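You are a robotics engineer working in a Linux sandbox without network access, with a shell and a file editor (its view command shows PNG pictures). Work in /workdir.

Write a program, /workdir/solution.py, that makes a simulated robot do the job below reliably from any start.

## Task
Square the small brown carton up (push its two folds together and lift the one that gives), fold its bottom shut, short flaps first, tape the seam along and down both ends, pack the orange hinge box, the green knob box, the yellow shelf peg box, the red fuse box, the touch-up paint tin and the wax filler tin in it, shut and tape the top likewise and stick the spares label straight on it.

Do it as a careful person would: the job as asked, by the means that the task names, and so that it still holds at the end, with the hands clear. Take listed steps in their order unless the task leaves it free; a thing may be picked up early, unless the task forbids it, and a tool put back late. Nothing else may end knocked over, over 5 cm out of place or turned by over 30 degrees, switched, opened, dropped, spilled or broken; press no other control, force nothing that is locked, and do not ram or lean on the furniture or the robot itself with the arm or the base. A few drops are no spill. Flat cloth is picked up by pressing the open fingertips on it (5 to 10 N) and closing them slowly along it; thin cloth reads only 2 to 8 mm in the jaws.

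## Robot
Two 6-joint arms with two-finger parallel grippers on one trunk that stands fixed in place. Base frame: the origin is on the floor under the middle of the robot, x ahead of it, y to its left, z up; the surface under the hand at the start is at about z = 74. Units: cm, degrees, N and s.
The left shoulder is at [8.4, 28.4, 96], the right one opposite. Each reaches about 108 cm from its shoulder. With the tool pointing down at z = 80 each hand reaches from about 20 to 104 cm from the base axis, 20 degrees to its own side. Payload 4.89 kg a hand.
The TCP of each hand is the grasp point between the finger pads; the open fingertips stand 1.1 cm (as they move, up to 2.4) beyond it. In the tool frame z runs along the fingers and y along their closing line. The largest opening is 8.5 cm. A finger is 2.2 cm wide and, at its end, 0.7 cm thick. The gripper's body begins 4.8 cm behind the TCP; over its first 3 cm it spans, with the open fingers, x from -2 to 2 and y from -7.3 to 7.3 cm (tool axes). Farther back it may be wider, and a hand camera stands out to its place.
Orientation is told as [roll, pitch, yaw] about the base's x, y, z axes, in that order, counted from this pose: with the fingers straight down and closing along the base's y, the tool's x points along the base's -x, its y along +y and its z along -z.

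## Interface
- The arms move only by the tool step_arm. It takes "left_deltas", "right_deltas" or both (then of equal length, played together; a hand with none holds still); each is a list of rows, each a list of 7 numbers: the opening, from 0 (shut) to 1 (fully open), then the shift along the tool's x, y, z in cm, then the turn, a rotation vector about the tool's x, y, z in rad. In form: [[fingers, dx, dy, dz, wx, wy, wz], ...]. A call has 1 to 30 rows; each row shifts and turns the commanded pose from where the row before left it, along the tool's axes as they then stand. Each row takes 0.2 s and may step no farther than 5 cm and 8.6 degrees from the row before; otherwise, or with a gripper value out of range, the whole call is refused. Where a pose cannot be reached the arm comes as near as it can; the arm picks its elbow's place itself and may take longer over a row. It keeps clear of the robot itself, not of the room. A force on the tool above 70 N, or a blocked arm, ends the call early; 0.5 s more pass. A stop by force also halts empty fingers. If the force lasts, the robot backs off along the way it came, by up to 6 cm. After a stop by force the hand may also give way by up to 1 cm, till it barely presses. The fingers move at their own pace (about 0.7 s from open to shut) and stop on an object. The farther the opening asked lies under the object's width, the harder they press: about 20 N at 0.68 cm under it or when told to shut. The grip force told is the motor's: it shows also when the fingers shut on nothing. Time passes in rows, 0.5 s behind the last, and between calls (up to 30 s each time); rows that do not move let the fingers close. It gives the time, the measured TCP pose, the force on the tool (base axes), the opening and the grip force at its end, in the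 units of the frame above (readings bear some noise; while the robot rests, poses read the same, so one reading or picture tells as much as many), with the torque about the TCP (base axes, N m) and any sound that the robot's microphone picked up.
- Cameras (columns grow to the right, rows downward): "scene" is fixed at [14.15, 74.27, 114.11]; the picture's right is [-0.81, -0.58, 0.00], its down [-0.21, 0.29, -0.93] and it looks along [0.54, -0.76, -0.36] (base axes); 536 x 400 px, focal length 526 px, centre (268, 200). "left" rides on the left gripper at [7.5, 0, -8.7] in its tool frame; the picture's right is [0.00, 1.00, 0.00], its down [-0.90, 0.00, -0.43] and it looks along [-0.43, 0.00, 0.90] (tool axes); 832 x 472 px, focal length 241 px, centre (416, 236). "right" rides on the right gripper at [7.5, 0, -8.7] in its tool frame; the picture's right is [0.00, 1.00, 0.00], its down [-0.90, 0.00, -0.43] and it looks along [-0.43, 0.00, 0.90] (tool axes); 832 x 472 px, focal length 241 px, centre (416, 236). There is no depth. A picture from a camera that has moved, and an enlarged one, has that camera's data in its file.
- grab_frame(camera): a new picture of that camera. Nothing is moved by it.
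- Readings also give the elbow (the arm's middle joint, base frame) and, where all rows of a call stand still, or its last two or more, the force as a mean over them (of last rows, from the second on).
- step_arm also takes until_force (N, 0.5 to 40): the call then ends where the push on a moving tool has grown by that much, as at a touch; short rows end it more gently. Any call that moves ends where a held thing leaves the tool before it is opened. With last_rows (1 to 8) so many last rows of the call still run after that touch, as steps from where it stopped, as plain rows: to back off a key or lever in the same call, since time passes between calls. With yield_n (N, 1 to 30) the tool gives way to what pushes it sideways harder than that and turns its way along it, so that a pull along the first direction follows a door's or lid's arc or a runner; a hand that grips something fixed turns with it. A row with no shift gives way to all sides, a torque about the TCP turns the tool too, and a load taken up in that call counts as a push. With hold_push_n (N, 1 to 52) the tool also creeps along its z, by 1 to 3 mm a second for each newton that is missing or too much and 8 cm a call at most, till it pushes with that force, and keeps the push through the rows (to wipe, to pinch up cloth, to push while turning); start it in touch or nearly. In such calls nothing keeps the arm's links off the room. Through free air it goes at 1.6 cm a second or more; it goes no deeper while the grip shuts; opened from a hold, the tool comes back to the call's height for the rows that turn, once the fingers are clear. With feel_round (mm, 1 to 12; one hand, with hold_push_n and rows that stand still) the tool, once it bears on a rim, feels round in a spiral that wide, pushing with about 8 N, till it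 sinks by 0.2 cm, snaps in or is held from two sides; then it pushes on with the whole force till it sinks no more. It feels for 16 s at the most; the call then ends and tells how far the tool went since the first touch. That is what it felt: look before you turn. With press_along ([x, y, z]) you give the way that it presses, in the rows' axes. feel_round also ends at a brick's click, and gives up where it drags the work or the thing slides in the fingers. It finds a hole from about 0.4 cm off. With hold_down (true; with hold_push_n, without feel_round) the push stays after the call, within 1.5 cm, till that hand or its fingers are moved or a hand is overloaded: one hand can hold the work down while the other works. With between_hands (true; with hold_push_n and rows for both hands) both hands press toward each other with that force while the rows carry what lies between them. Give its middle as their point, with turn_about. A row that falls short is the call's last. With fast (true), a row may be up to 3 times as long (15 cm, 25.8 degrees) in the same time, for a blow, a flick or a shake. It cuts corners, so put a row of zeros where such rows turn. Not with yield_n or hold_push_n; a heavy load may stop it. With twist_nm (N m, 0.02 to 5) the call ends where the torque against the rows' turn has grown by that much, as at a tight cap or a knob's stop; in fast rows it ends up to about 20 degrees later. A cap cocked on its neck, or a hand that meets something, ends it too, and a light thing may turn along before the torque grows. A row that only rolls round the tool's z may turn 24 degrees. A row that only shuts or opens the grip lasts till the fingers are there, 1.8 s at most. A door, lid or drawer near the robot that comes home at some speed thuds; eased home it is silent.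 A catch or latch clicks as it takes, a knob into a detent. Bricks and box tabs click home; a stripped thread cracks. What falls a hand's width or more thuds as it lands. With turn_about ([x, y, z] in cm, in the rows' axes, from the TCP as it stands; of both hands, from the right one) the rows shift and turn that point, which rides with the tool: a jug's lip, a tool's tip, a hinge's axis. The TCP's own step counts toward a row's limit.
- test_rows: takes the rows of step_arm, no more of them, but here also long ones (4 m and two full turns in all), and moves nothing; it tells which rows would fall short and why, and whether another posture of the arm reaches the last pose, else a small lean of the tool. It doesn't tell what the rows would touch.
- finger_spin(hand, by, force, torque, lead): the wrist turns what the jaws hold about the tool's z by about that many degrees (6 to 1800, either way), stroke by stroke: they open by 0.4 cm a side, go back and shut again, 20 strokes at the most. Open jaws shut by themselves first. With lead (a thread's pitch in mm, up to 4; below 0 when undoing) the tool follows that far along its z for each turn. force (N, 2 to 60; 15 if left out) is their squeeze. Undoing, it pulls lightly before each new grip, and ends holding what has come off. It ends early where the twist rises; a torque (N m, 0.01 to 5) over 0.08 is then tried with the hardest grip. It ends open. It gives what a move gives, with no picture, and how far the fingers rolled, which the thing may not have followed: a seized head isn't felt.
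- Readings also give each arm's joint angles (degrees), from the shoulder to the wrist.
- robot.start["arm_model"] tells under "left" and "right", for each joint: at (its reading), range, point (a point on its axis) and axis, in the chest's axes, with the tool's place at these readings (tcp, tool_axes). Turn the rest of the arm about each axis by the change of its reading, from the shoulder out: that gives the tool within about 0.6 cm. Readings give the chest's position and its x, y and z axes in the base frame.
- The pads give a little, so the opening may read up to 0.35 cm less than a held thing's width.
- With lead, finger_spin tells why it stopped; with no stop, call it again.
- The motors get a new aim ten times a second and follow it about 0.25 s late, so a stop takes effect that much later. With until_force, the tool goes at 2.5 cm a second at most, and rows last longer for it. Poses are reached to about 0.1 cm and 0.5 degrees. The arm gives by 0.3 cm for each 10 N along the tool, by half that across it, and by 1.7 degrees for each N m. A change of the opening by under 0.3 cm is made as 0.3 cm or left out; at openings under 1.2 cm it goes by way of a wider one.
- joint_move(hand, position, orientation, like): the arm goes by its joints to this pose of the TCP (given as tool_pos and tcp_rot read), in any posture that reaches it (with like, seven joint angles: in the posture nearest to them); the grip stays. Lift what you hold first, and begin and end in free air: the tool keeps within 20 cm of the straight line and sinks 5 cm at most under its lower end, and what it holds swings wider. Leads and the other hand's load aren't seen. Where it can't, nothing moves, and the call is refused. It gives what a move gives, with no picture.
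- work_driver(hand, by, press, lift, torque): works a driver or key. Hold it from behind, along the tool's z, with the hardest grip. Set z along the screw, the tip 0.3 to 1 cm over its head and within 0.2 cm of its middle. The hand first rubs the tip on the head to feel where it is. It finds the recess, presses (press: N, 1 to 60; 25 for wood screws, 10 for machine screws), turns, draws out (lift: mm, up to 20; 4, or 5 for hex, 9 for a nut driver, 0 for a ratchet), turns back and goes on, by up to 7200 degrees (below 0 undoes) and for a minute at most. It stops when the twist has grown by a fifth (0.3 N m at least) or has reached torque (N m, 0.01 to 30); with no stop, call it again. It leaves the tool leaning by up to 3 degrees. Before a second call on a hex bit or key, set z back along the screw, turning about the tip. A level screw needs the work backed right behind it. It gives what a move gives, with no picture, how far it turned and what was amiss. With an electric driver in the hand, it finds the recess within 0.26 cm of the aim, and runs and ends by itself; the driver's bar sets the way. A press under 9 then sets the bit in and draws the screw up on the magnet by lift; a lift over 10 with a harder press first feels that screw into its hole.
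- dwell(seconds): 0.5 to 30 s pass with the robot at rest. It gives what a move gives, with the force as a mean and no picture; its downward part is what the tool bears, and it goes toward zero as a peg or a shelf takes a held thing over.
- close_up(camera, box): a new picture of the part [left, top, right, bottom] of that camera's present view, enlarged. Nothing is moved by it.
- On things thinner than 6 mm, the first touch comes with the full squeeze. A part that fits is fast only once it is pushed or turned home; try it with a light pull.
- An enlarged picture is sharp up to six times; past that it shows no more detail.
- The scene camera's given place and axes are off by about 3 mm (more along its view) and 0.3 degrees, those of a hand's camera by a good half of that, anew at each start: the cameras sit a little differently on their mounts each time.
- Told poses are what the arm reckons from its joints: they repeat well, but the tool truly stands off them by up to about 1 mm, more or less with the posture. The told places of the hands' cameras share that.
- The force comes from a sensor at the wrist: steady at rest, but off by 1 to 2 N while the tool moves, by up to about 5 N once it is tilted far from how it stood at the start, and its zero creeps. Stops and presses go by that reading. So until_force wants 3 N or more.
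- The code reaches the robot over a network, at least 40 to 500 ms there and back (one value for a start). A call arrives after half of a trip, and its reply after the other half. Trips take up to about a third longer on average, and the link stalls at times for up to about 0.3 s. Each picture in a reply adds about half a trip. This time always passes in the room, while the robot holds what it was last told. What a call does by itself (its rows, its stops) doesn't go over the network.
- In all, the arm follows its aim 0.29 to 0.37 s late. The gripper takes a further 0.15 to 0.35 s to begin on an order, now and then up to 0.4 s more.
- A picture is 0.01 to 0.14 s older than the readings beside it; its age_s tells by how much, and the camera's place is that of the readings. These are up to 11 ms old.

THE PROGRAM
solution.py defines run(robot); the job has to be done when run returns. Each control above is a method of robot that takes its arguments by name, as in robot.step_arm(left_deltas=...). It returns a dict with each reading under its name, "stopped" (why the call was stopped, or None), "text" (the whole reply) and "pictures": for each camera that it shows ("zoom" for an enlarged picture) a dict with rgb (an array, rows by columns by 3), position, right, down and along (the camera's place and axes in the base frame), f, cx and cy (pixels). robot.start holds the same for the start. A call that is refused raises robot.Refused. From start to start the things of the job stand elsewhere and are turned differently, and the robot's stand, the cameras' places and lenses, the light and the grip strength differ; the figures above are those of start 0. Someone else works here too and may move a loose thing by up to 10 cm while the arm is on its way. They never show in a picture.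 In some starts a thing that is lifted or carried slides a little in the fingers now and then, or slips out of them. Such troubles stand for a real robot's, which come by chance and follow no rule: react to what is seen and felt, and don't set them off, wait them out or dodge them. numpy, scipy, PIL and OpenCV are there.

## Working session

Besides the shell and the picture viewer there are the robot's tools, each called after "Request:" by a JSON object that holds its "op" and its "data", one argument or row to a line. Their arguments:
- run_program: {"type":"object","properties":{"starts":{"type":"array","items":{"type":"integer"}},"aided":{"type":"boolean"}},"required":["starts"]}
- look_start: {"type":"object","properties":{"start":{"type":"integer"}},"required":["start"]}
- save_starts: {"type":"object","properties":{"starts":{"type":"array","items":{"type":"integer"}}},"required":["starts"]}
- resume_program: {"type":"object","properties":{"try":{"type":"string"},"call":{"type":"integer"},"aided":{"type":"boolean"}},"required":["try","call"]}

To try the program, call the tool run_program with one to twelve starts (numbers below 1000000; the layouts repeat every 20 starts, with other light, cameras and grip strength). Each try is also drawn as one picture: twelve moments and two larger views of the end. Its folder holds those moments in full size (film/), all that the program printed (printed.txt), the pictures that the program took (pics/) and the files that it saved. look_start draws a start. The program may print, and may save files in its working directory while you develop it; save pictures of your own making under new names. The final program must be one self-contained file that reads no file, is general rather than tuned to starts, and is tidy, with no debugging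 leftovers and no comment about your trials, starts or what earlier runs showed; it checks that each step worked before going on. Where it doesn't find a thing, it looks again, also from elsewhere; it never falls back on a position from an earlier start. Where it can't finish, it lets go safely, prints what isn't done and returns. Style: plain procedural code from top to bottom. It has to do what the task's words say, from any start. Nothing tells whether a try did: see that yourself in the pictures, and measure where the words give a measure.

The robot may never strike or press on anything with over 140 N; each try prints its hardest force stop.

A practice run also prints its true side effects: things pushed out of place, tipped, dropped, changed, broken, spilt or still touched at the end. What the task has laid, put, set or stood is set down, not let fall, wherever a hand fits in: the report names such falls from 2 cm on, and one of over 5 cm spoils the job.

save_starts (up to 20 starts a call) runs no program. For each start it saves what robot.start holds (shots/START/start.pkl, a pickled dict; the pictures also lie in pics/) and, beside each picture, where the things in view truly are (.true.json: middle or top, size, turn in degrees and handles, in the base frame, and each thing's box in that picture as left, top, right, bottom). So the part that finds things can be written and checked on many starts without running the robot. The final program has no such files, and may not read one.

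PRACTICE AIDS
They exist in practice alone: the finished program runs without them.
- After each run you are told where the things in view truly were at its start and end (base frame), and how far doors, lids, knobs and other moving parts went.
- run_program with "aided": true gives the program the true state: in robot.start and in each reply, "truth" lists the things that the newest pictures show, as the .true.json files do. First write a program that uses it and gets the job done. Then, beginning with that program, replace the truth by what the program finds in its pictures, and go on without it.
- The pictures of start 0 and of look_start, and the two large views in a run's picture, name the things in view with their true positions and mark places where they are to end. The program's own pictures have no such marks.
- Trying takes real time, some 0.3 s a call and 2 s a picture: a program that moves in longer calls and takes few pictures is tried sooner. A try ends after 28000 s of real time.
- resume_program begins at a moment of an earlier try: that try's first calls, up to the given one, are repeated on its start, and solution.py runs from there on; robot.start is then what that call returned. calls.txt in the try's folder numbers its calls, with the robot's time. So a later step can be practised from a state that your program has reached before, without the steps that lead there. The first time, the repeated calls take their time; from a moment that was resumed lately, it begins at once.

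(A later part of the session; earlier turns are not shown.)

```bash
cd /workdir && ls && wc -l *.py
```

```text
col.py
d1.py
e1.py
e10.py
e11.py
e12.py
e13.py
e14.py
e2.py
e3.py
e4.py
e5.py
e6.py
e7.py
e8.py
e9.py
glib.py
kin.py
last.sh
mk.sh
mont.py
pics
reach.py
rect.py
runs
shots
solution.py
sq.py
start0
summ.py
tops.py
v
xlib.py
   35 col.py
   36 d1.py
   33 e1.py
   21 e10.py
   26 e11.py
   12 e12.py
   13 e13.py
   12 e14.py
   33 e2.py
   17 e3.py
   14 e4.py
   15 e5.py
   12 e6.py
   18 e7.py
   28 e8.py
   22 e9.py
   35 glib.py
   43 kin.py
   11 mont.py
   19 reach.py
   15 rect.py
  216 solution.py
   76 sq.py
   11 summ.py
   17 tops.py
   93 xlib.py
  883 total
```

```bash
cd /workdir && cat xlib.py glib.py sq.py
```

```text
import numpy as np, json, time
from scipy.spatial.transform import Rotation as Rot
from PIL import Image
np.set_printoptions(precision=2,suppress=True,linewidth=200)
R0=np.diag([-1.,1,-1])
A=lambda *a: np.array(a,float)
def ori(*r): return Rot.from_euler('xyz',r,degrees=True).as_matrix()@R0
def rpy(R): return Rot.from_matrix(R@R0).as_euler('xyz',degrees=True)
def rot(axis,deg):
    axis=np.array(axis,float); return Rot.from_rotvec(axis/np.linalg.norm(axis)*np.radians(deg)).as_matrix()
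X,Y,Z=np.eye(3)
def unit(v): return np.array(v,float)/np.linalg.norm(v)
def axes(z,y):
    z=unit(z); y=unit(np.array(y,float)-z*(z@np.array(y,float))); return np.column_stack([np.cross(y,z),y,z])
S={}
_log=open("log.txt","w")
def print(*a): _log.write(" ".join(str(x) for x in a)+"\n"); _log.flush()
def init(robot):
    S['robot']=robot; S['r']=robot.start
    for h in('left','right'):
        S[h]=meas(h); S[h+'_g']=min(1,robot.start[h+'_width']/8.5)
    S['truth']={t['name'].replace('small brown carton','c'):t for t in robot.start.get('truth',[])}
def meas(h): return np.array(S['r'][h+'_tool_pos'],float),ori(*S['r'][h+'_tcp_rot'])
def F(h): return np.array(S['r'][h+'_force'])
def took(r):
    if 'left_tool_pos' in r: S['r']=r
    for t in r.get('truth',[]) or []: S['truth'][t['name'].replace('small brown carton','c')]=t
    return r
def interp(a,b,n):
    dv=Rot.from_matrix(a[1].T@b[1]).as_rotvec()
    return [(a[0]+(b[0]-a[0])*k/n,a[1]@Rot.from_rotvec(dv*k/n).as_matrix()) for k in range(1,n+1)]
def nsteps(a,b,v,w):
    return max(1,int(np.ceil(max(np.linalg.norm(b[0]-a[0])/v,np.degrees(Rot.from_matrix(a[1].T@b[1]).magnitude())/w)-1e-6)))
def play(left=None,right=None,lg=None,rg=None,**kw):
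    P={h:p for h,p in(('left',left),('right',right)) if p is not None}
    if lg is not None: S['left_g']=lg
    if rg is not None: S['right_g']=rg
    n=max(len(p) for p in P.values())
    for h in P: P[h]=list(P[h])+[P[h][-1]]*(n-len(P[h]))
    Q={h:[] for h in P}; prev={h:S[h] for h in P}
    for i in range(n):
        m=max(nsteps(prev[h],P[h][i],4.8,8.4) for h in P)
        for h in P: Q[h]+=interp(prev[h],P[h][i],m); prev[h]=P[h][i]
    P=Q; n=len(P[h])
    for i in range(0,n,30):
        args={}
        for h in P:
            cur=S[h]; rows=[]
            for p,R in P[h][i:i+30]:
                rows.append([float(S[h+'_g'])]+[float(x) for x in cur[1].T@(p-cur[0])]+[float(x) for x in Rot.from_matrix(cur[1].T@R).as_rotvec()]); cur=(p,R)
            args[h+'_deltas']=rows; S[h]=cur
        r=took(S['robot'].step_arm(**args,**kw))
        if r['stopped'] or 'hold_push_n' in kw or 'yield_n' in kw:
            for h in P: S[h]=meas(h)
        if r['stopped']:
            print('   stopped:',r['stopped'][:70]); break
    return r
def go(left=None,right=None,v=4.,w=8.,**kw):
    T={h:(np.array(p[0],float),S[h][1] if p[1] is None else p[1]) for h,p in(('left',left),('right',right)) if p is not None}
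    n=max(nsteps(S[h],T[h],v,w) for h in T)
    return play(**{h:interp(S[h],T[h],n) for h in T},**kw)
def shift(h,d,**kw): return go(**{h:(S[h][0]+np.array(d,float),None)},**kw)
def grip(h,g,n=1):
    S[h+'_g']=g; return play(**{h:[S[h]]*n})
def jmove(h,p,R,**kw):
    r=took(S['robot'].joint_move(hand=h,position=[float(x) for x in p],orientation=[float(x) for x in rpy(R)],**kw)); S[h]=(np.array(p,float),R); return r
def fm(v,n=1): return ','.join(f'{x:.{n}f}' for x in v)
def rep(tag=''):
    r=S['r']
    print(f"[{tag}] t={r['clock']}",*[f"|{h[0].upper()} {fm(r[h+'_tool_pos'])} F {fm(r[h+'_force'])} w{r[h+'_width']}" for h in('left','right')])
def proj(p,P):
    d=np.array(P)-p['position']; z=d@p['along']
    return np.array([p['cx']+p['f']*(d@p['right'])/z,p['cy']+p['f']*(d@p['down'])/z]),z
def snap(n,cam='scene',at=None,half=20):
    rb=S['robot']
    if at is None: r=took(rb.grab_frame(camera=cam)); im=r['pictures'][cam]['rgb']
    else:
        if cam=='scene': p=S.get('scene') or rb.grab_frame(camera='scene')['pictures']['scene']; S['scene']=p; W,H=536,400
        else:
            q,R=meas(cam); W,H=832,472
            p=dict(position=q+R@A(7.5,0,-8.7),right=R[:,1],down=R@A(-.9024,0,-.431),along=R@A(-.431,0,.9024),f=241.3,cx=416,cy=236)
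        u,z=proj(p,at); w=half*p['f']/z
        b=[max(0,u[0]-w*W/H),max(0,u[1]-w),min(W,u[0]+w*W/H),min(H,u[1]+w)]
        r=took(rb.close_up(camera=cam,box=[int(x) for x in b])); im=r['pictures']['zoom']['rgb']
    if n: Image.fromarray(im if cam=='scene' else im[::-1,::-1]).save(n+'.png')
    return r
def tru(r,tag='',only=None):
    o=[]
    for t in r.get('truth',[]):
        n=t['name'].replace('small brown carton','c')
        if 'now' in t: o.append(f"{''.join(w[0] for w in n.split()[1:])}={t['now']:.1f}")
        elif n=='c' or (only and any(k in n for k in only)): o.append(f"{n}{t['centre']} y{t['yaw']} t{t['tilt']}")
    print('   truth',tag,' '.join(o))
ROLLER=A(23.7,-3.1,0)
def gun_truth():
    g=S['truth']['blue tape gun']; return np.array(g['handles'][0]),np.array(g['centre']),g['yaw'],g['tilt']
def pick_gun(GU=3.5):
    g=S['truth']['blue tape gun']; G=rot(Z,g['yaw']); H=np.array(g['handles'][0])
    p=H+G@A(GU,.4,.3); R=G@R0
    go(right=(p+A(0,0,12),R),rg=.55)
    go(right=(p,R),v=2)
    grip('right',0)
    S['gun_home']=(p,R)
    nose=H+G@A(24.5,.4,-2.9)
    play(right=[(nose+G@rot(Y,a)@G.T@(p-nose),R) for a in np.arange(2,40,2)])
    shift('right',[0,0,8],v=1)
    tru(snap(None,'right'),only=['gun'])
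    H2,C2,yaw,tilt=gun_truth()
    G2=rot(Z,g['yaw'])@rot(Y,tilt); q,Rq=meas('right')
    S['rel']=(G2.T@(q-H2),G2.T@Rq); print('rel',S['rel'][0],tilt,G2.T@(C2-H2))
def gpose(c,t,phi):
    t=np.array(t,float); s,k=np.sin(np.radians(phi)),np.cos(np.radians(phi))
    u=-Z*k+t*s; v=-Z*s-t*k; G=np.column_stack([u,v,np.cross(u,v)])
    return np.array(c,float)+G@(S['rel'][0]-ROLLER),G@S['rel'][1]
def zero(h): S[h+'0']=F(h); S[h+'m0']=np.array(S['r'][h+'_moment'])
def rr(tag,h='right'):
    t=S['r']['text']; snd=t[t.find('sound'):][:80] if 'sound' in t else ''
    print(f"[{tag}] p {fm(meas(h)[0]-S[h][0],2)} dF {fm(F(h)-S[h+'0'])} dM {fm(np.array(S['r'][h+'_moment'])-S[h+'m0'],2)} w{S['r'][h+'_width']}",snd)
CAMR=np.column_stack([A(0,1,0),A(-.9024,0,-.431),A(-.431,0,.9024)]); CAMP=A(7.5,0,-8.7)
def campose(frm,at,down):
    """hand pose whose camera stands at frm, looks at at, picture's down toward down"""
    a=unit(np.array(at,float)-frm); d=unit(np.array(down,float)-a*(a@np.array(down,float))); C=np.column_stack([np.cross(d,a),d,a])
    R=C@CAMR.T; return np.array(frm,float)-R@CAMP,R
def snapu(n,cam,at,half):
    r=snap(None,cam,at,half); Image.fromarray(r['pictures']['zoom']['rgb']).save(n+'.png'); return r
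def T(r,key='tape'): 
    for x in r['truth']:
        if key in x['name']: print('    ',{k:v for k,v in x.items() if k not in('size','box')})
def sqposes(C,th,psi,pre,la,ra,ol,orr,dy=0):
    t,p=np.radians(th-psi),np.radians(psi)
    B=C+A(0,-10.5+dy,.35); Ah=B+21*A(0,np.cos(p),np.sin(p)); Ch=B+14.5*A(0,-np.cos(t),np.sin(t))
    off=.35*np.sin(np.radians(min(th,90)))
    RL=rot(X,-la)@ori(0,0,-90); RR=rot(X,ra)@ori(0,0,90)
    tl=Ah+A(0,off-pre,0)+RL[:,2]*ol; lo=74.1+2.2*np.sin(np.radians(la))*0
    if tl[2]<lo: tl-=RL[:,2]*(tl[2]-lo)/RL[2,2]
    tr=Ch+A(0,pre,0)+RR[:,2]*orr
    return (tl-RL@A(-1.1,0,2.2)+A(0,0,max(0,74.1+2.2*np.sin(np.radians(la))-tl[2])),RL),(tr-RR@A(-1.1,0,2.2),RR)
def sqstart(C):
    up=lambda P,h:(P[0]+A(0,0,h),P[1])
    l,r=sqposes(C,2,0,-.6,5,5,1,0)
    go(left=up(l,12),right=up(r,12),lg=.5,rg=.5); go(left=l,right=r,v=2)
    l,r=sqposes(C,2,0,.9,5,5,1,0); go(left=l,right=r,v=.3); rep('pushed')
def sqpath(C,ths,psi,pre=None):
    I=np.interp
    P=[sqposes(C,a,psi(a),I(a,[6,20,50],[.9,.15,0]),I(a,[20,90],[5,25]),5,1.2,I(a,[2,8,40,90],[0,.2,.4,.5])) for a in ths]
    return play(left=[p[0] for p in P],right=[p[1] for p in P])
def square(C,hold=0):
    sqstart(C)
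    psi=lambda a:np.interp(a,[45,90,120,150],[0,20,40,62])
    sqpath(C,list(np.arange(2.5,8,.5))+list(np.arange(8,20,1.5))+list(np.arange(20,60.1,2.5)),psi); rep('60')
    sqpath(C,np.arange(62.5,100.1,2.5),psi); rep('100')
    sqpath(C,np.arange(102.5,135.1,2.5),psi); rep('over'); tru(snap(None,at=C+A(0,0,12)))
    if hold: S['robot'].dwell(seconds=hold)
    psi2=lambda a:np.interp(a,[95,135],[0,psi(135)])
    for a,b in[(135,110),(110,92)]:
        ths=np.linspace(a,b,10)[1:]
        if sqpath(C,ths,psi2)['stopped']: sqpath(C,[b],psi2)
        rep(b)
    tru(snap(None,at=C+A(0,0,12)))
    l,r=(S['left'][0]+A(0,1,3),None),(S['right'][0]+A(0,-2,3),None)
    if go(left=l,right=r,v=.5)['stopped']: go(left=l,right=r,v=1)
def sidepose(P,n,al,lam=30):
    """tip edge at P on a wall with outward normal n; al = lean within the wall plane toward e (n x z .. signed by caller)"""
    d=al*np.cos(np.radians(lam))+n*np.sin(np.radians(lam)); z=-d; x=unit(n-z*(z@n)); R=np.column_stack([x,np.cross(z,x),z])
    return P-R@A(-1.1,0,2.2),R
def turn(M,a,span,grab,z1,lift,al0=-60,sign=1,to=None,yaw=0):
    """rotate the carton (middle M) 90 deg about a (pointing to the left hand)"""
    def poses(k,c,gap,yw=0):
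        Q=rot(Z,yw)@rot(a,sign*90*k); al=Q@rot(a,al0)@Z; n=Q@a
        return [sidepose(c+Q@grab+s*n*(span/2+gap),s*n,al) for s in(1,-1)]
    def run(L,**kw): return play(left=[p[0] for p in L],right=[p[1] for p in L],**kw)
    l,r=poses(0,M+A(0,0,14),4); go(left=l,right=r,lg=.5,rg=.5)
    l,r=poses(0,M,1.5); go(left=l,right=r); rep('beside'); snap('t0',at=M); zero('left'); zero('right')
    l,r=poses(0,M,-.35); go(left=l,right=r,v=.4); rr('sq L','left'); rr('sq R')
    to=M if to is None else to
    path=[poses(0,M+A(0,0,h),-.35) for h in np.linspace(0,1.5,4)[1:]]
    for k in np.linspace(0,1,19)[1:]:
        c=M+(to-M)*k; c[2]=lift(k)+1.5; path.append(poses(k,c,-.35,yaw*k))
    run(path[:12]); snap('t1',at=M); run(path[12:]); rep('turned'); snap('t2',at=M)
    c[2]=z1-.1; l,r=poses(1,c,-.35,yaw); go(left=l,right=r,v=.4); rep('down')
    l,r=poses(1,c,2,yaw); 
    if go(left=l,right=r,v=.6)['stopped']: go(left=l,right=r,v=.6)
    l,r=poses(1,c+A(0,0,14),5,yaw); go(left=l,right=r)
def flap_pose(H,n,f,rho,R,half=(1.1,.7),tip=2.4):
    """fingertip box against the outer face of a flap hinged at H (outward normal n), folded by f"""
    f=np.radians(f); e=-n*np.sin(f)+Z*np.cos(f); m=n*np.cos(f)+Z*np.sin(f)
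    P=H+rho*e+(.35+half[0]*abs(R[:,0]@m)+half[1]*abs(R[:,1]@m))*m
    return P-R[:,2]*tip,R
def leanR(n,lam):
    z=-(Z*np.cos(np.radians(lam))+n*np.sin(np.radians(lam))); x=unit(n-z*(z@n)); return np.column_stack([x,np.cross(z,x),z])
def fold_pair(M,n,half,zh,fmax,rho=4.5,lam=28,tag=''):
    def P(f,out=0,up=0): 
        o=[]
        for s in(1,-1):
            p,R=flap_pose(A(M[0],M[1],zh)+s*n*half,s*n,f,rho,leanR(s*n,lam),tip=2.2); o.append((p+s*n*out+Z*up,R))
        return o
    def run(L,**kw): return play(left=[p[0] for p in L],right=[p[1] for p in L],**kw)
    l,r=P(0,3,6); go(left=l,right=r,lg=.4,rg=.4); l,r=P(0,1); go(left=l,right=r); zero('left'); zero('right')
    f0=0
    for f in [x for x in(30,60,90,115,135) if x<fmax]+[fmax]:
        run([P(x) for x in np.linspace(f0,f,7)]); f0=f; rr(f'L{f}','left'); rr(f'R{f}'); tru(snap(f'{tag}f' if f==fmax else None,at=M+A(0,0,4),half=14))
    run([P(x) for x in np.linspace(fmax,fmax-65,10)])
    go(left=(S['left'][0]+n*5+Z*8,None),right=(S['right'][0]-n*5+Z*8,None))
    tru(snap(f'{tag}g',at=M+A(0,0,4),half=14))
```

```bash
cd /workdir && cat kin.py col.py d1.py mk.sh last.sh mont.py rect.py; for f in e6 e7 e8 e9 e10 e11 e12 e13 e14; do echo "#### $f"; cat $f.py; done
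```

```text
import numpy as np,pickle
from scipy.spatial.transform import Rotation as Rot
np.set_printoptions(precision=1,suppress=True,linewidth=200)
D=pickle.load(open('/workdir/shots/0/start.pkl','rb')); M=D['arm_model']; CH=np.array([0,0,96.])
J=[0,1,3,4,5,6]
R0=np.diag([-1.,1,-1])
def ori(*r): return Rot.from_euler('xyz',r,degrees=True).as_matrix()@R0
def rot(axis,deg):
    axis=np.array(axis,float); return Rot.from_rotvec(axis/np.linalg.norm(axis)*np.radians(deg)).as_matrix()
X,Y,Z=np.eye(3); A=lambda *a: np.array(a,float)
def unit(v): return np.array(v,float)/np.linalg.norm(v)
def axes(z,y):
    z=unit(z); y=unit(np.array(y,float)-z*(z@np.array(y,float))); return np.column_stack([np.cross(y,z),y,z])
def rod(a,t):
    K=np.array([[0,-a[2],a[1]],[a[2],0,-a[0]],[-a[1],a[0],0]]); return np.eye(3)+np.sin(t)*K+(1-np.cos(t))*K@K
def fk(h,q):
    m=M[h]; R=np.eye(3); t=CH.copy(); P=[];Ax=[]
    for k,j in enumerate(J):
        a=unit(m['axis'][j]); p=np.array(m['point'][j]); P.append(R@p+t); Ax.append(R@a)
        r=rod(a,np.radians(q[k]-m['at'][j])); t=R@(p-r@p)+t; R=R@r
    return R@np.array(m['tcp'])+t,R@np.array(m['tool_axes']).T,np.array(P),np.array(Ax)
def home(h): return np.array([M[h]['at'][j] for j in J])
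LIM=np.array([M['left']['range'][j] for j in J])
def ik(h,p,R,q=None,it=60):
    q=home(h) if q is None else np.array(q,float)
    for i in range(it):
        a,Ra,P,Ax=fk(h,q); e=np.r_[p-a,20*Rot.from_matrix(R@Ra.T).as_rotvec()]
        if np.linalg.norm(e)<.01: break
        Jm=np.vstack([np.cross(Ax,a-P).T,20*Ax.T]); d=Jm.T@np.linalg.solve(Jm@Jm.T+.5*np.eye(6),e)
        d*=min(1,.3/np.abs(d).max()); q=q+np.degrees(d)
    return q,np.linalg.norm(e)
def track(h,poses,q=None):
    q=home(h) if q is None else q; out=[]
    for p,R in poses:
        a,Ra=fk(h,q)[:2]; dv=Rot.from_matrix(Ra.T@R).as_rotvec(); n=int(max(np.linalg.norm(dv)/.15,np.linalg.norm(p-a)/5))+1
        for k in range(1,n+1): q,e=ik(h,a+(p-a)*k/n,Ra@Rot.from_rotvec(dv*k/n).as_matrix(),q,20)
        out.append((q,e))
    return out
def show(h,poses,q=None):
    for (p,R),(q,e) in zip(poses,track(h,poses,q)):
        P=fk(h,q)[2]
        print(p,'q',q,'ERR' if e>.1 else '','LIM' if ((q<LIM[:,0])|(q>LIM[:,1])).any() else '','elb',P[2],'w1',P[3],'w2',P[4])
    return q
from kin import *
def seg(a,b,r,tag,n=None):
    n=n or max(2,int(np.linalg.norm(b-a)/(r*.7))+1); return [(a+(b-a)*k,r,tag) for k in np.linspace(0,1,n)]
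def hand(o):
    L=[]; k=o/8.5
    for s in(1,-1):
        for x in(-.6,.6): L+=seg(A(x,s*(o/2+.45),1.9-1.2*k**3),A(x,s*(o/2+.6),-2),.5,'finger')
        f=A(0,s*(2.55+o/2),-2.75-1.25*k**3); d=A(0,s*np.interp(k,[0,.6,1],[5.52,6.16,6.21]),np.interp(k,[0,.6,1],[-6.35,-7.7,-8.73]))
        L+=seg(f,d,.75,'link')+seg(d,A(0,s*3,-8.35),.75,'link')
        for x in(-1.3,1.3): L+=seg(A(x,s*(1.3+o/2),-2.7),A(x,s*1.3,-7.7),.7,'inner')
    L+=seg(A(0,0,-11),A(0,0,-14),4.1,'body')+[(A(x,y,-8.2),1.7,'body') for x in(-1.3,1.3) for y in(-2.3,0,2.3)]
    L+=[(A(7.5,0,-8.7),1.9,'cam')]+seg(A(7.5,0,-8.7),A(3.5,0,-13.5),.7,'cam')+[(A(-5,y,z),1.6,'box') for y in(-.6,.6) for z in(-9.3,-11.5)]
    return L
def arm(h,q,o):
    p,R,P,Ax=fk(h,q); W=p-R[:,2]*24.2
    a1=Ax[1]*np.sign(Ax[1]@(P[2]-P[1]-0)) # toward forearm plane
    e0=P[2]-a1*((P[2]-P[1])@a1)
    L=seg(P[1],e0,5.2,'upper')+seg(e0,P[2],5.7,'elbow')+seg(P[2],P[3],3.9,'fore')+seg(P[3],P[4],4.1,'w1')+seg(P[4],W,4.1,'w2')+seg(W,p-R[:,2]*15,4,'w3')
    return L+[(p+R@c,r,t) for c,r,t in hand(o)]
def gun(c,G):
    P=lambda u,v,w=0:c+G@A(u-23.7,v+3.1,w)
    L=[]
    for w in(-1,1): L+=seg(P(-5,.4,w*.8),P(7,.4,w*.8),1.1,'handle')
    for w in(-1.5,1.5):
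        L+=[(P(13+4.2*np.cos(a),3+4.2*np.sin(a),w),1.3,'roll') for a in np.arange(0,6.28,.4)]+[(P(23.7,-3.1,w),1.2,'roller')]+seg(P(22.3,-.5,w),P(17,0,w),.6,'blade')
    return L
def arr(L): return np.array([c for c,r,t in L]),np.array([r for c,r,t in L]),[t for c,r,t in L]
def gap(La,Lb):
    a,ra,ta=arr(La); b,rb,tb=arr(Lb); d=np.linalg.norm(a[:,None]-b[None],axis=2)-ra[:,None]-rb[None]
    i,j=np.unravel_index(d.argmin(),d.shape); return d[i,j],ta[i]+'/'+tb[j]
def boxgap(L,c,R,half,skip=()):
    L=[x for x in L if x[2] not in skip]; a,r,t=arr(L); e=np.abs((a-c)@R)-half
    d=np.linalg.norm(np.maximum(e,0),axis=1)+np.minimum(e.max(1),0)-r; return d.min(),t[d.argmin()]
def table(L,edge,top=74,skip=()): return boxgap(L,A(edge+40,0,top-20),np.eye(3),A(40,100,20),skip)
def reach(h,p,R): return np.linalg.norm(p-R[:,2]*24.2-A(6,42 if h=='left' else -42,96))
from col import *
import sys
def leanR(n,lam):
    z=-(Z*np.cos(np.radians(lam))+n*np.sin(np.radians(lam))); x=unit(n-z*(z@n)); return np.column_stack([x,np.cross(z,x),z])
def gp(c,t,phi,tilt):
    s,k=np.sin(np.radians(phi)),np.cos(np.radians(phi))
    u=-Z*k+t*s; v=-Z*s-t*k; G=np.column_stack([u,v,np.cross(u,v)])
    return (c+G@A(4-23.7,3.5,.3),G@rot(Y,-tilt)@R0),gun(c,G)
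def run(Mx,My,edge,top,tau,tilt,verbose=False):
    t=rot(Z,tau)@Y; f=np.cross(t,Z); M=A(Mx,My,top)
    def Lp(s,w,z,lam): R=leanR(t,lam); return M+t*s+f*w+Z*z-R[:,2]*2,R
    g=lambda s,z,phi:(M+t*s+Z*z,phi)
    H1=Lp(6.5,0,0,30); Wt=Lp(24,15,10,20); H2=Lp(-5,0,0,10)
    seq=[(H1,g(-16,8,20)),(H1,g(-14,-4.6,57)),(H1,g(-12,-4.6,57)),(H1,g(-12,0,50)),(H1,g(-10,1,20)),(H1,g(-3,1,0)),(Lp(9,0,5,30),g(-3,1,0)),(Wt,g(-3,1,0)),(Wt,g(2,1,-30)),(Wt,g(8,1,-60)),
      (Lp(-3,12,6,15),g(8,1,-60)),(Lp(-5,0,4,10),g(8,1,-60)),(H2,g(8,1,-60)),(H2,g(12,0,-65)),(H2,g(12,-4.6,-70)),(H2,g(15,-4,-70)),(Lp(-5,0,5,10),g(15,-4,-70))]
    ql=track('left',[(A(60,30,110),leanR(t,20))])[0][0]; qr=track('right',[(A(65,-25,110),rot(Y,-60)@R0)])[0][0]
    worst={}; prev=None
    def note(k,v,i):
        if k not in worst or v[0]<worst[k][0]: worst[k]=(round(float(v[0]),1),v[1],i)
    for i,(l,(c,phi)) in enumerate(seq):
        for k in ([1] if prev is None else (.33,.67,1)):
            if prev is None: ll,cc,pp=l,c,phi
            else:
                l0,c0,p0=prev; ll=(l0[0]+(l[0]-l0[0])*k,l0[1]@Rot.from_rotvec(Rot.from_matrix(l0[1].T@l[1]).as_rotvec()*k).as_matrix()); cc=c0+(c-c0)*k; pp=p0+(phi-p0)*k
            r,G=gp(cc,t,pp,tilt); ql,el=track('left',[ll],ql)[0]; qr,er=track('right',[r],qr)[0]
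            La,Ra=arm('left',ql,6),arm('right',qr,2.2)
            note('arms',gap(La,Ra),i); note('gun',gap(La,G),i); note('tab',table(Ra,edge),i); note('clut',table(Ra,edge+3,81.5),i)
            note('rL',(92-reach('left',*ll),''),i); note('rR',(92-reach('right',*r),''),i)
            note('limR',(min((qr-LIM[:,0]).min(),(LIM[:,1]-qr).min()),str(np.minimum(qr-LIM[:,0],LIM[:,1]-qr).argmin())),i); note('singR',(min(abs(qr[4]),180-abs(qr[4])),''),i)
        if verbose: print(i,ql,qr,gap(La,Ra),gap(La,G))
        prev=(l,c,phi)
    print(tau,tilt,(Mx,My,top),' '.join(f'{k}={v[0]}{v[1]}@{v[2]}' for k,v in worst.items()))
if __name__=='__main__':
  for tau,tilt in[(0,0),(10,0),(10,20),(20,20)]:
    for Mx,My,edge in[(60,-8,45),(60,8,45),(66,10,55),(70,-8,60),(70,5,60)]:
        for top in(91.85,84.8): run(Mx,My,edge,top,tau,tilt)
#!/bin/bash
cd /workdir; cat xlib.py glib.py "$@" > solution.py
#!/bin/bash
# prints last run's output; montage of its own pictures
d=$(ls -d /workdir/runs/* | tail -1); echo $d; [ "$3" = q ] || cat $d/printed.txt $d/log.txt
cd $d; f=$(ls -tr *.png | grep -v film.png | sort); [ -n "$f" ] && python3 /workdir/mont.py /workdir/v/a.png ${1:-3} ${2:-536} $f; echo $f
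import sys
from PIL import Image
def mont(files,out,cols,w=None):
    ims=[Image.open(f).convert('RGB') for f in files]
    if w: ims=[i.resize((w,int(i.height*w/i.width)),Image.LANCZOS) for i in ims]
    W=max(i.width for i in ims);H=max(i.height for i in ims)
    M=Image.new('RGB',(W*cols,H*((len(ims)+cols-1)//cols)))
    for k,i in enumerate(ims): M.paste(i,((k%cols)*W,(k//cols)*H))
    M.save(out)
if __name__=='__main__':
    mont(sys.argv[4:],sys.argv[1],int(sys.argv[2]),int(sys.argv[3]))
import numpy as np,json,cv2
from PIL import Image
def load(f):
    p=json.load(open(f+'.json')); p={k:np.array(v) for k,v in p.items()}; p['rgb']=np.array(Image.open(f+'.png').convert('RGB')); return p
def plane(p,o,u,v,ur,vr,s):
    U,V=np.meshgrid(np.arange(ur[0],ur[1],1/s),np.arange(vr[1],vr[0],-1/s))
    d=np.array(o)+U[...,None]*np.array(u)+V[...,None]*np.array(v)-p['position']; z=d@p['along']
    return cv2.remap(p['rgb'],(p['cx']+p['f']*(d@p['right'])/z-.5).astype('f4'),(p['cy']+p['f']*(d@p['down'])/z-.5).astype('f4'),cv2.INTER_CUBIC)
def grid(im,ur,vr,s,st=1):
    im=im.copy()
    for a in range(int(np.ceil(ur[0])),int(ur[1])+1,st):
        x=int((a-ur[0])*s); im[::3,x:x+1]=(255,255,0); cv2.putText(im,str(a),(x+2,12),0,.4,(255,255,0))
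    for a in range(int(np.ceil(vr[0])),int(vr[1])+1,st):
        y=int((vr[1]-a)*s); im[y:y+1,::3]=(255,255,0); cv2.putText(im,str(a),(2,y-2),0,.4,(255,255,0))
    return im
#### e6
def run(robot):
    init(robot)
    C=A(71.95,0.1,74)
    square(C,0)
    tru(snap('a0',at=C+A(0,0,12)))
    robot.dwell(seconds=20)
    tru(snap(None,at=C+A(0,0,12)))
    go(left=(S['left'][0]+A(0,3,16),None),right=(S['right'][0]+A(0,-5,8),None))
    T_=S['truth']; M=(np.array(T_['c left wall']['centre'])+T_['c right wall']['centre'])/2
    lift=lambda k:74+7.6*np.cos(k*np.pi/2)+12.45*np.sin(k*np.pi/2)
    turn(M,Y,21.7,A(0,0,2),86.45,lift,to=M+A(-2,-4,0))
    r=snap('a1',at=C+A(0,0,12)); tru(r)
#### e7
def run(robot):
    init(robot)
    M=A(70,-5.4,86.45); n=Y; half=10.5; zh=91.15
    def P(f,out=0,up=0): 
        o=[]
        for s in(1,-1):
            p,R=flap_pose(A(M[0],M[1],zh)+s*n*half,s*n,f,4.2,leanR(s*n,np.interp(f,[90,160],[28,12])),tip=2.2); o.append((p+s*n*out+Z*up,R))
        return o
    def run_(L,**kw): return play(left=[p[0] for p in L],right=[p[1] for p in L],**kw)
    l,r=P(0,3,6); go(left=l,right=r,lg=.4,rg=.4); l,r=P(0,1); go(left=l,right=r); zero('left'); zero('right')
    run_([P(x) for x in np.linspace(0,130,20)]); f0=130
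    for f in (138,146,154,162):
        run_([P(x) for x in np.linspace(f0,f,3)]); f0=f; rr(f'L{f}','left'); rr(f'R{f}'); tru(snap(None,at=M+A(0,0,4),half=14))
        if np.linalg.norm(F('left')-S['left0'])>12: break
    for k in range(3):
        run_([P(x) for x in np.linspace(f,f-85,12)]); tru(snap(f'g{k}',at=M+A(0,0,4),half=14))
        if k==2: break
        run_([P(x) for x in np.linspace(f-85,f-4,12)]); rr('again'); robot.dwell(seconds=1+20*k); rr('held')
#### e8
def run(robot):
    init(robot)
    M=A(69.95,-5.3,86.45); t=rot(Z,50)@Y; w=np.cross(Z,t)
    go(left=(S['left'][0]+A(0,4,14),None),right=(S['right'][0]+A(0,-4,14),None))
    go(right=(A(60,-35,108),R0),lg=.5)
    p=A(62.6,-5.3,98.5); R=ori(0,0,-88)
    go(left=(p+Z*8,R)); go(left=(p,R)); grip('left',0)
    play(left=[(M+rot(Z,a)@(p-M)+Z*.3,rot(Z,a)@R) for a in np.arange(0,48.1,4)])
    shift('left',[0,0,-.3]); grip('left',.4); shift('left',[0,3,10])
    tru(snap(None,at=M+A(0,0,4),half=14))
    T_=S['truth']; M=(np.array(T_['c left wall']['centre'])+T_['c right wall']['centre'])/2; print(M)
    n=-w
    def P(f,out=0,up=0): 
        o=[]
        for s in(1,-1):
            p,R=flap_pose(A(M[0],M[1],91.5)+s*n*7.25,s*n,f,4,leanR(s*n,30),tip=2.2); o.append((p+s*n*out+Z*up,R))
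        return o
    def run_(L,**kw): return play(left=[p[0] for p in L],right=[p[1] for p in L],**kw)
    l,r=P(0,3,9); go(left=l,lg=.4); go(right=r,rg=.4); l,r=P(0,1); go(left=l,right=r); zero('left'); zero('right')
    f0=0
    for f in (20,30,45,60,75,90,96):
        run_([P(x) for x in np.linspace(f0,f,5)]); f0=f; rr(f'L{f}','left'); rr(f'R{f}'); tru(snap(f'l{f}' if f in(45,90) else None,at=M+A(0,0,4),half=12))
        if np.linalg.norm(F('left')-S['left0'])>25: break
    run_([P(x) for x in np.linspace(f,max(0,f-70),10)])
    go(left=(S['left'][0]+n*5+Z*8,None),right=(S['right'][0]-n*5+Z*8,None))
    tru(snap(f'm',at=M+A(0,0,4),half=12))
    go(right=(A(60,-35,108),R0))
    pick_gun()
#### e9
def run(robot):
    init(robot)
    go(right=(A(72,-35,104),R0)); snap(None,'right')
    pick_gun(); 
    M=A(70.5,-4.7,91.85); t=rot(Z,50)@Y; w=np.cross(Z,t)
    R=leanR(t,30); hold=lambda s,z:(M+t*s+Z*(z+.55)-R[:,2]*1.9,R)
    go(left=hold(6.5,14),lg=.7); go(left=hold(6.5,6)); zero('left')
    for z in(3,1,0,-.4,-.7):
        go(left=hold(6.5,z),v=.6); rr(f'hold{z}','left'); tru(snap(None,at=M,half=12))
    go(right=gpose(M-t*14+Z*10,t,-10)); go(right=gpose(M-t*14-Z*5,t,-10)); zero('right'); rr('beside')
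    T(snap('a0',at=M,half=14))
    go(right=gpose(M-t*11-Z*5,t,-10),v=.2,until_force=3); rr('touch'); print((S['right'][0]-gpose(M-t*12.05-Z*5,t,-10)[0])@t)
    go(right=gpose(M-t*11.55-Z*5,t,-10),v=.3); rr('press')
    for z in(-3.5,-2,-.7):
        go(right=gpose(M-t*11.55+Z*z,t,-10),v=.4); rr(f'up{z}')
    T(snap('a1',at=M,half=14))
    for a in(30,60,90):
        k=np.radians(a); go(right=gpose(M-t*10.15-Z*.7+1.5*(-t*np.cos(k)+Z*np.sin(k)),t,-10),v=.4); rr(f'corner{a}')
    for s in(-8,-6,-4,-2):
        go(right=gpose(M+t*s+Z*.85,t,-10),v=.4); rr(f'top{s}')
    r=snap('a2',at=M,half=14); T(r); tru(r)
    snap('a3',at=M-t*5,half=6)
#### e10
def run(robot):
    init(robot); S['left_g']=.7; S['right_g']=0
    S['rel']=(A(3.37,-.03,.28),rot(Y,-1)@R0)
    M=A(70.0,-4.9,91.85); t=rot(Z,49)@Y; w=np.cross(Z,t)
    S['right']=(S['right'][0]-A(.09,-.03,.29),S['right'][1]); zero('right'); S['right0']=S['right0']-A(.8,-.5,6.6); S['rightm0']-=A(0,-.23,.03)
    l=(S['left'][0]+Z*4,None)
    if go(left=l,v=.5)['stopped']: go(left=l,v=.5)
    tru(snap(None,at=M,half=12)); rr('left off')
    shift('left',t*8+Z*4)
    go(left=campose(M-w*24+t*6+Z*12,M,-Z),lg=1); rep('cam')
    snapu('a0','left',M-t*3,10)
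    for s in(2,6,9):
        go(right=gpose(M+t*s+Z*.85,t,np.interp(s,[-2,9],[-10,-40])),v=.5,w=3); rr(f'top{s}')
    tru(snapu('a1','left',M,10))
    for a in(70,45):
        k=np.radians(a); go(right=gpose(M+t*10.15-Z*.7+1.6*(t*np.cos(k)+Z*np.sin(k)),t,-45),v=.4); rr(f'corner{a}')
    tru(snapu('a2','left',M+t*3,10))
    go(right=gpose(M+t*12.1-Z*.7,t,-45),v=.4); rr('edge')
    for z in(-2,-3.5,-5):
        go(right=gpose(M+t*12.0+Z*z,t,-45),v=.4); rr(f'down{z}')
    tru(snapu('a3','left',M+t*6,10)); snap('a4',at=M+t*10,half=10)
#### e11
def run(robot):
    init(robot); S['left_g']=.7; S['right_g']=0
    S['rel']=(A(3.37,-.03,.28),rot(Y,-1)@R0)
    M=A(70.0,-4.9,91.85); t=rot(Z,49)@Y; w=np.cross(Z,t)
    S['right']=(S['right'][0]-A(.09,-.03,.29),S['right'][1]); zero('right'); S['right0']=S['right0']-A(.8,-.5,6.6); S['rightm0']-=A(0,-.23,.03)
    l=(S['left'][0]+Z*4,None)
    if go(left=l,v=.5)['stopped']: go(left=l,v=.5)
    R=rot(t,-15)@leanR(-w,0); print(R[:,2]); R=leanR(-w,12)
    hold=lambda s,q,z:(M+t*s-w*q+Z*(z+.25)-R[:,2]*1.9,R)
    go(left=(S['left'][0]-w*14+Z*3,None)); go(left=hold(0,16,6)); rep('aside')
    for s in(2,6,9):
        go(right=gpose(M+t*s+Z*.85,t,np.interp(s,[-2,9],[-10,-40])),v=.5,w=3); rr(f'top{s}')
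    go(left=hold(-3,4,4)); go(left=hold(-3,4,1.5)); zero('left')
    go(left=hold(-3,4,-.6),v=.5); rr('hold','left')
    for a in(90,70,50,30,10,0):
        k=np.radians(a); go(right=gpose(M+t*10.35-Z*.6+1.5*(t*np.cos(k)+Z*np.sin(k)),t,-45),v=.4); rr(f'corner{a}')
    for z in(-2,-3.5,-5,-6):
        go(right=gpose(M+t*11.75+Z*z,t,-45),v=.4); rr(f'down{z}')
    tru(snap('a0',at=M,half=14))
    for d in(1,3,8):
        go(right=gpose(M+t*(11.55+d)-Z*6,t,-45),v=.4); rr(f'away{d}')
    go(right=gpose(M+t*20+Z*10,t,-45)); rr('up')
    go(right=gpose(M+t*5+w*20+Z*10,t,-10)); rr('off')
    l=(S['left'][0]+Z*6,None)
    if go(left=l,v=1)['stopped']: go(left=l,v=1)
    tru(snap('a1',at=M+t*8,half=10))
#### e12
def run(robot):
    init(robot); S['left_g']=.7; S['right_g']=0
    S['rel']=(A(3.37,-.03,.28),rot(Y,-1)@R0)
    M=A(70.0,-4.9,91.85); t=rot(Z,49)@Y; w=np.cross(Z,t)
    ph=-80
    for k,s in enumerate((11.85,11.75,11.65,11.55,11.4)):
        go(right=gpose(M+t*14-Z*1.5,t,ph)); zero('right')
        go(right=gpose(M+t*s-Z*1.5,t,ph),v=.3); rr(f'in{s}')
        go(right=gpose(M+t*s-Z*3.5,t,ph),v=.4); rr(f'down')
        go(right=gpose(M+t*14-Z*3.5,t,ph),v=1)
        go(right=gpose(M+t*15+w*10-Z*6,t,ph))
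        snap(f'a{k}',at=M+t*10-Z*3,half=7)
#### e13
def run(robot):
    init(robot)
    E=A(69.3-5.25,-49.5,81.5); p=30
    R=rot(Y,-(90-p))@R0@rot(Z,-90); z=R[:,2]
    tip=lambda q,R=R:(q-R[:,2]*2.35,R)
    go(right=(A(58,-49.5,96),R),rg=.3)
    go(right=tip(E+X*1.8-z*5)); zero('right')
    go(right=tip(E+X*1.8),v=1); rr('in'); T(snapu('a0','right',E+X*3,6),'spares label')
    for g in(.15,0):
        grip('right',g); rr(f'g{g}'); T(snapu(f'a1{g}','right',E+X*3,6),'spares label')
    for k,h in enumerate((1,1,2,4)):
        shift('right',[0,0,h],v=.5); rr(f'up'); T(snapu(f'a2{k}' if k>1 else 'x','right',meas('right')[0]+z*5,7),'spares label')
    snap('a3',at=E+Z*5,half=10)
#### e14
def run(robot):
    init(robot); S['right_g']=0
    Fe=A(72,-14,75.3); R=S['right'][1]
    def look(n): T(snap(n,at=Fe-X*5+Z*2,half=7),'spares label')
    RL=leanR(unit(A(.3,1,0)),35); tipL=lambda q:(q-RL[:,2]*2.35+Z*.63,RL)
    go(left=tipL(Fe-X*2+Z*8),lg=0); go(left=tipL(Fe-X*2+Z*1)); zero('left'); zero('right')
    go(left=tipL(Fe-X*2-Z*.3),v=.4); rr('press','left'); look('a0')
    grip('right',.2,2); rr('open')
    for k in range(6):
        go(right=(S['right'][0]-X*.5,R),v=.3); rr('back'); look(f'a{k+1}')
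    go(right=(S['right'][0]-X*3+Z*2,R),v=.5); rr('back'); look('a7')
    T(snapu('a8','right',Fe-X*5,6),'spares label')
```

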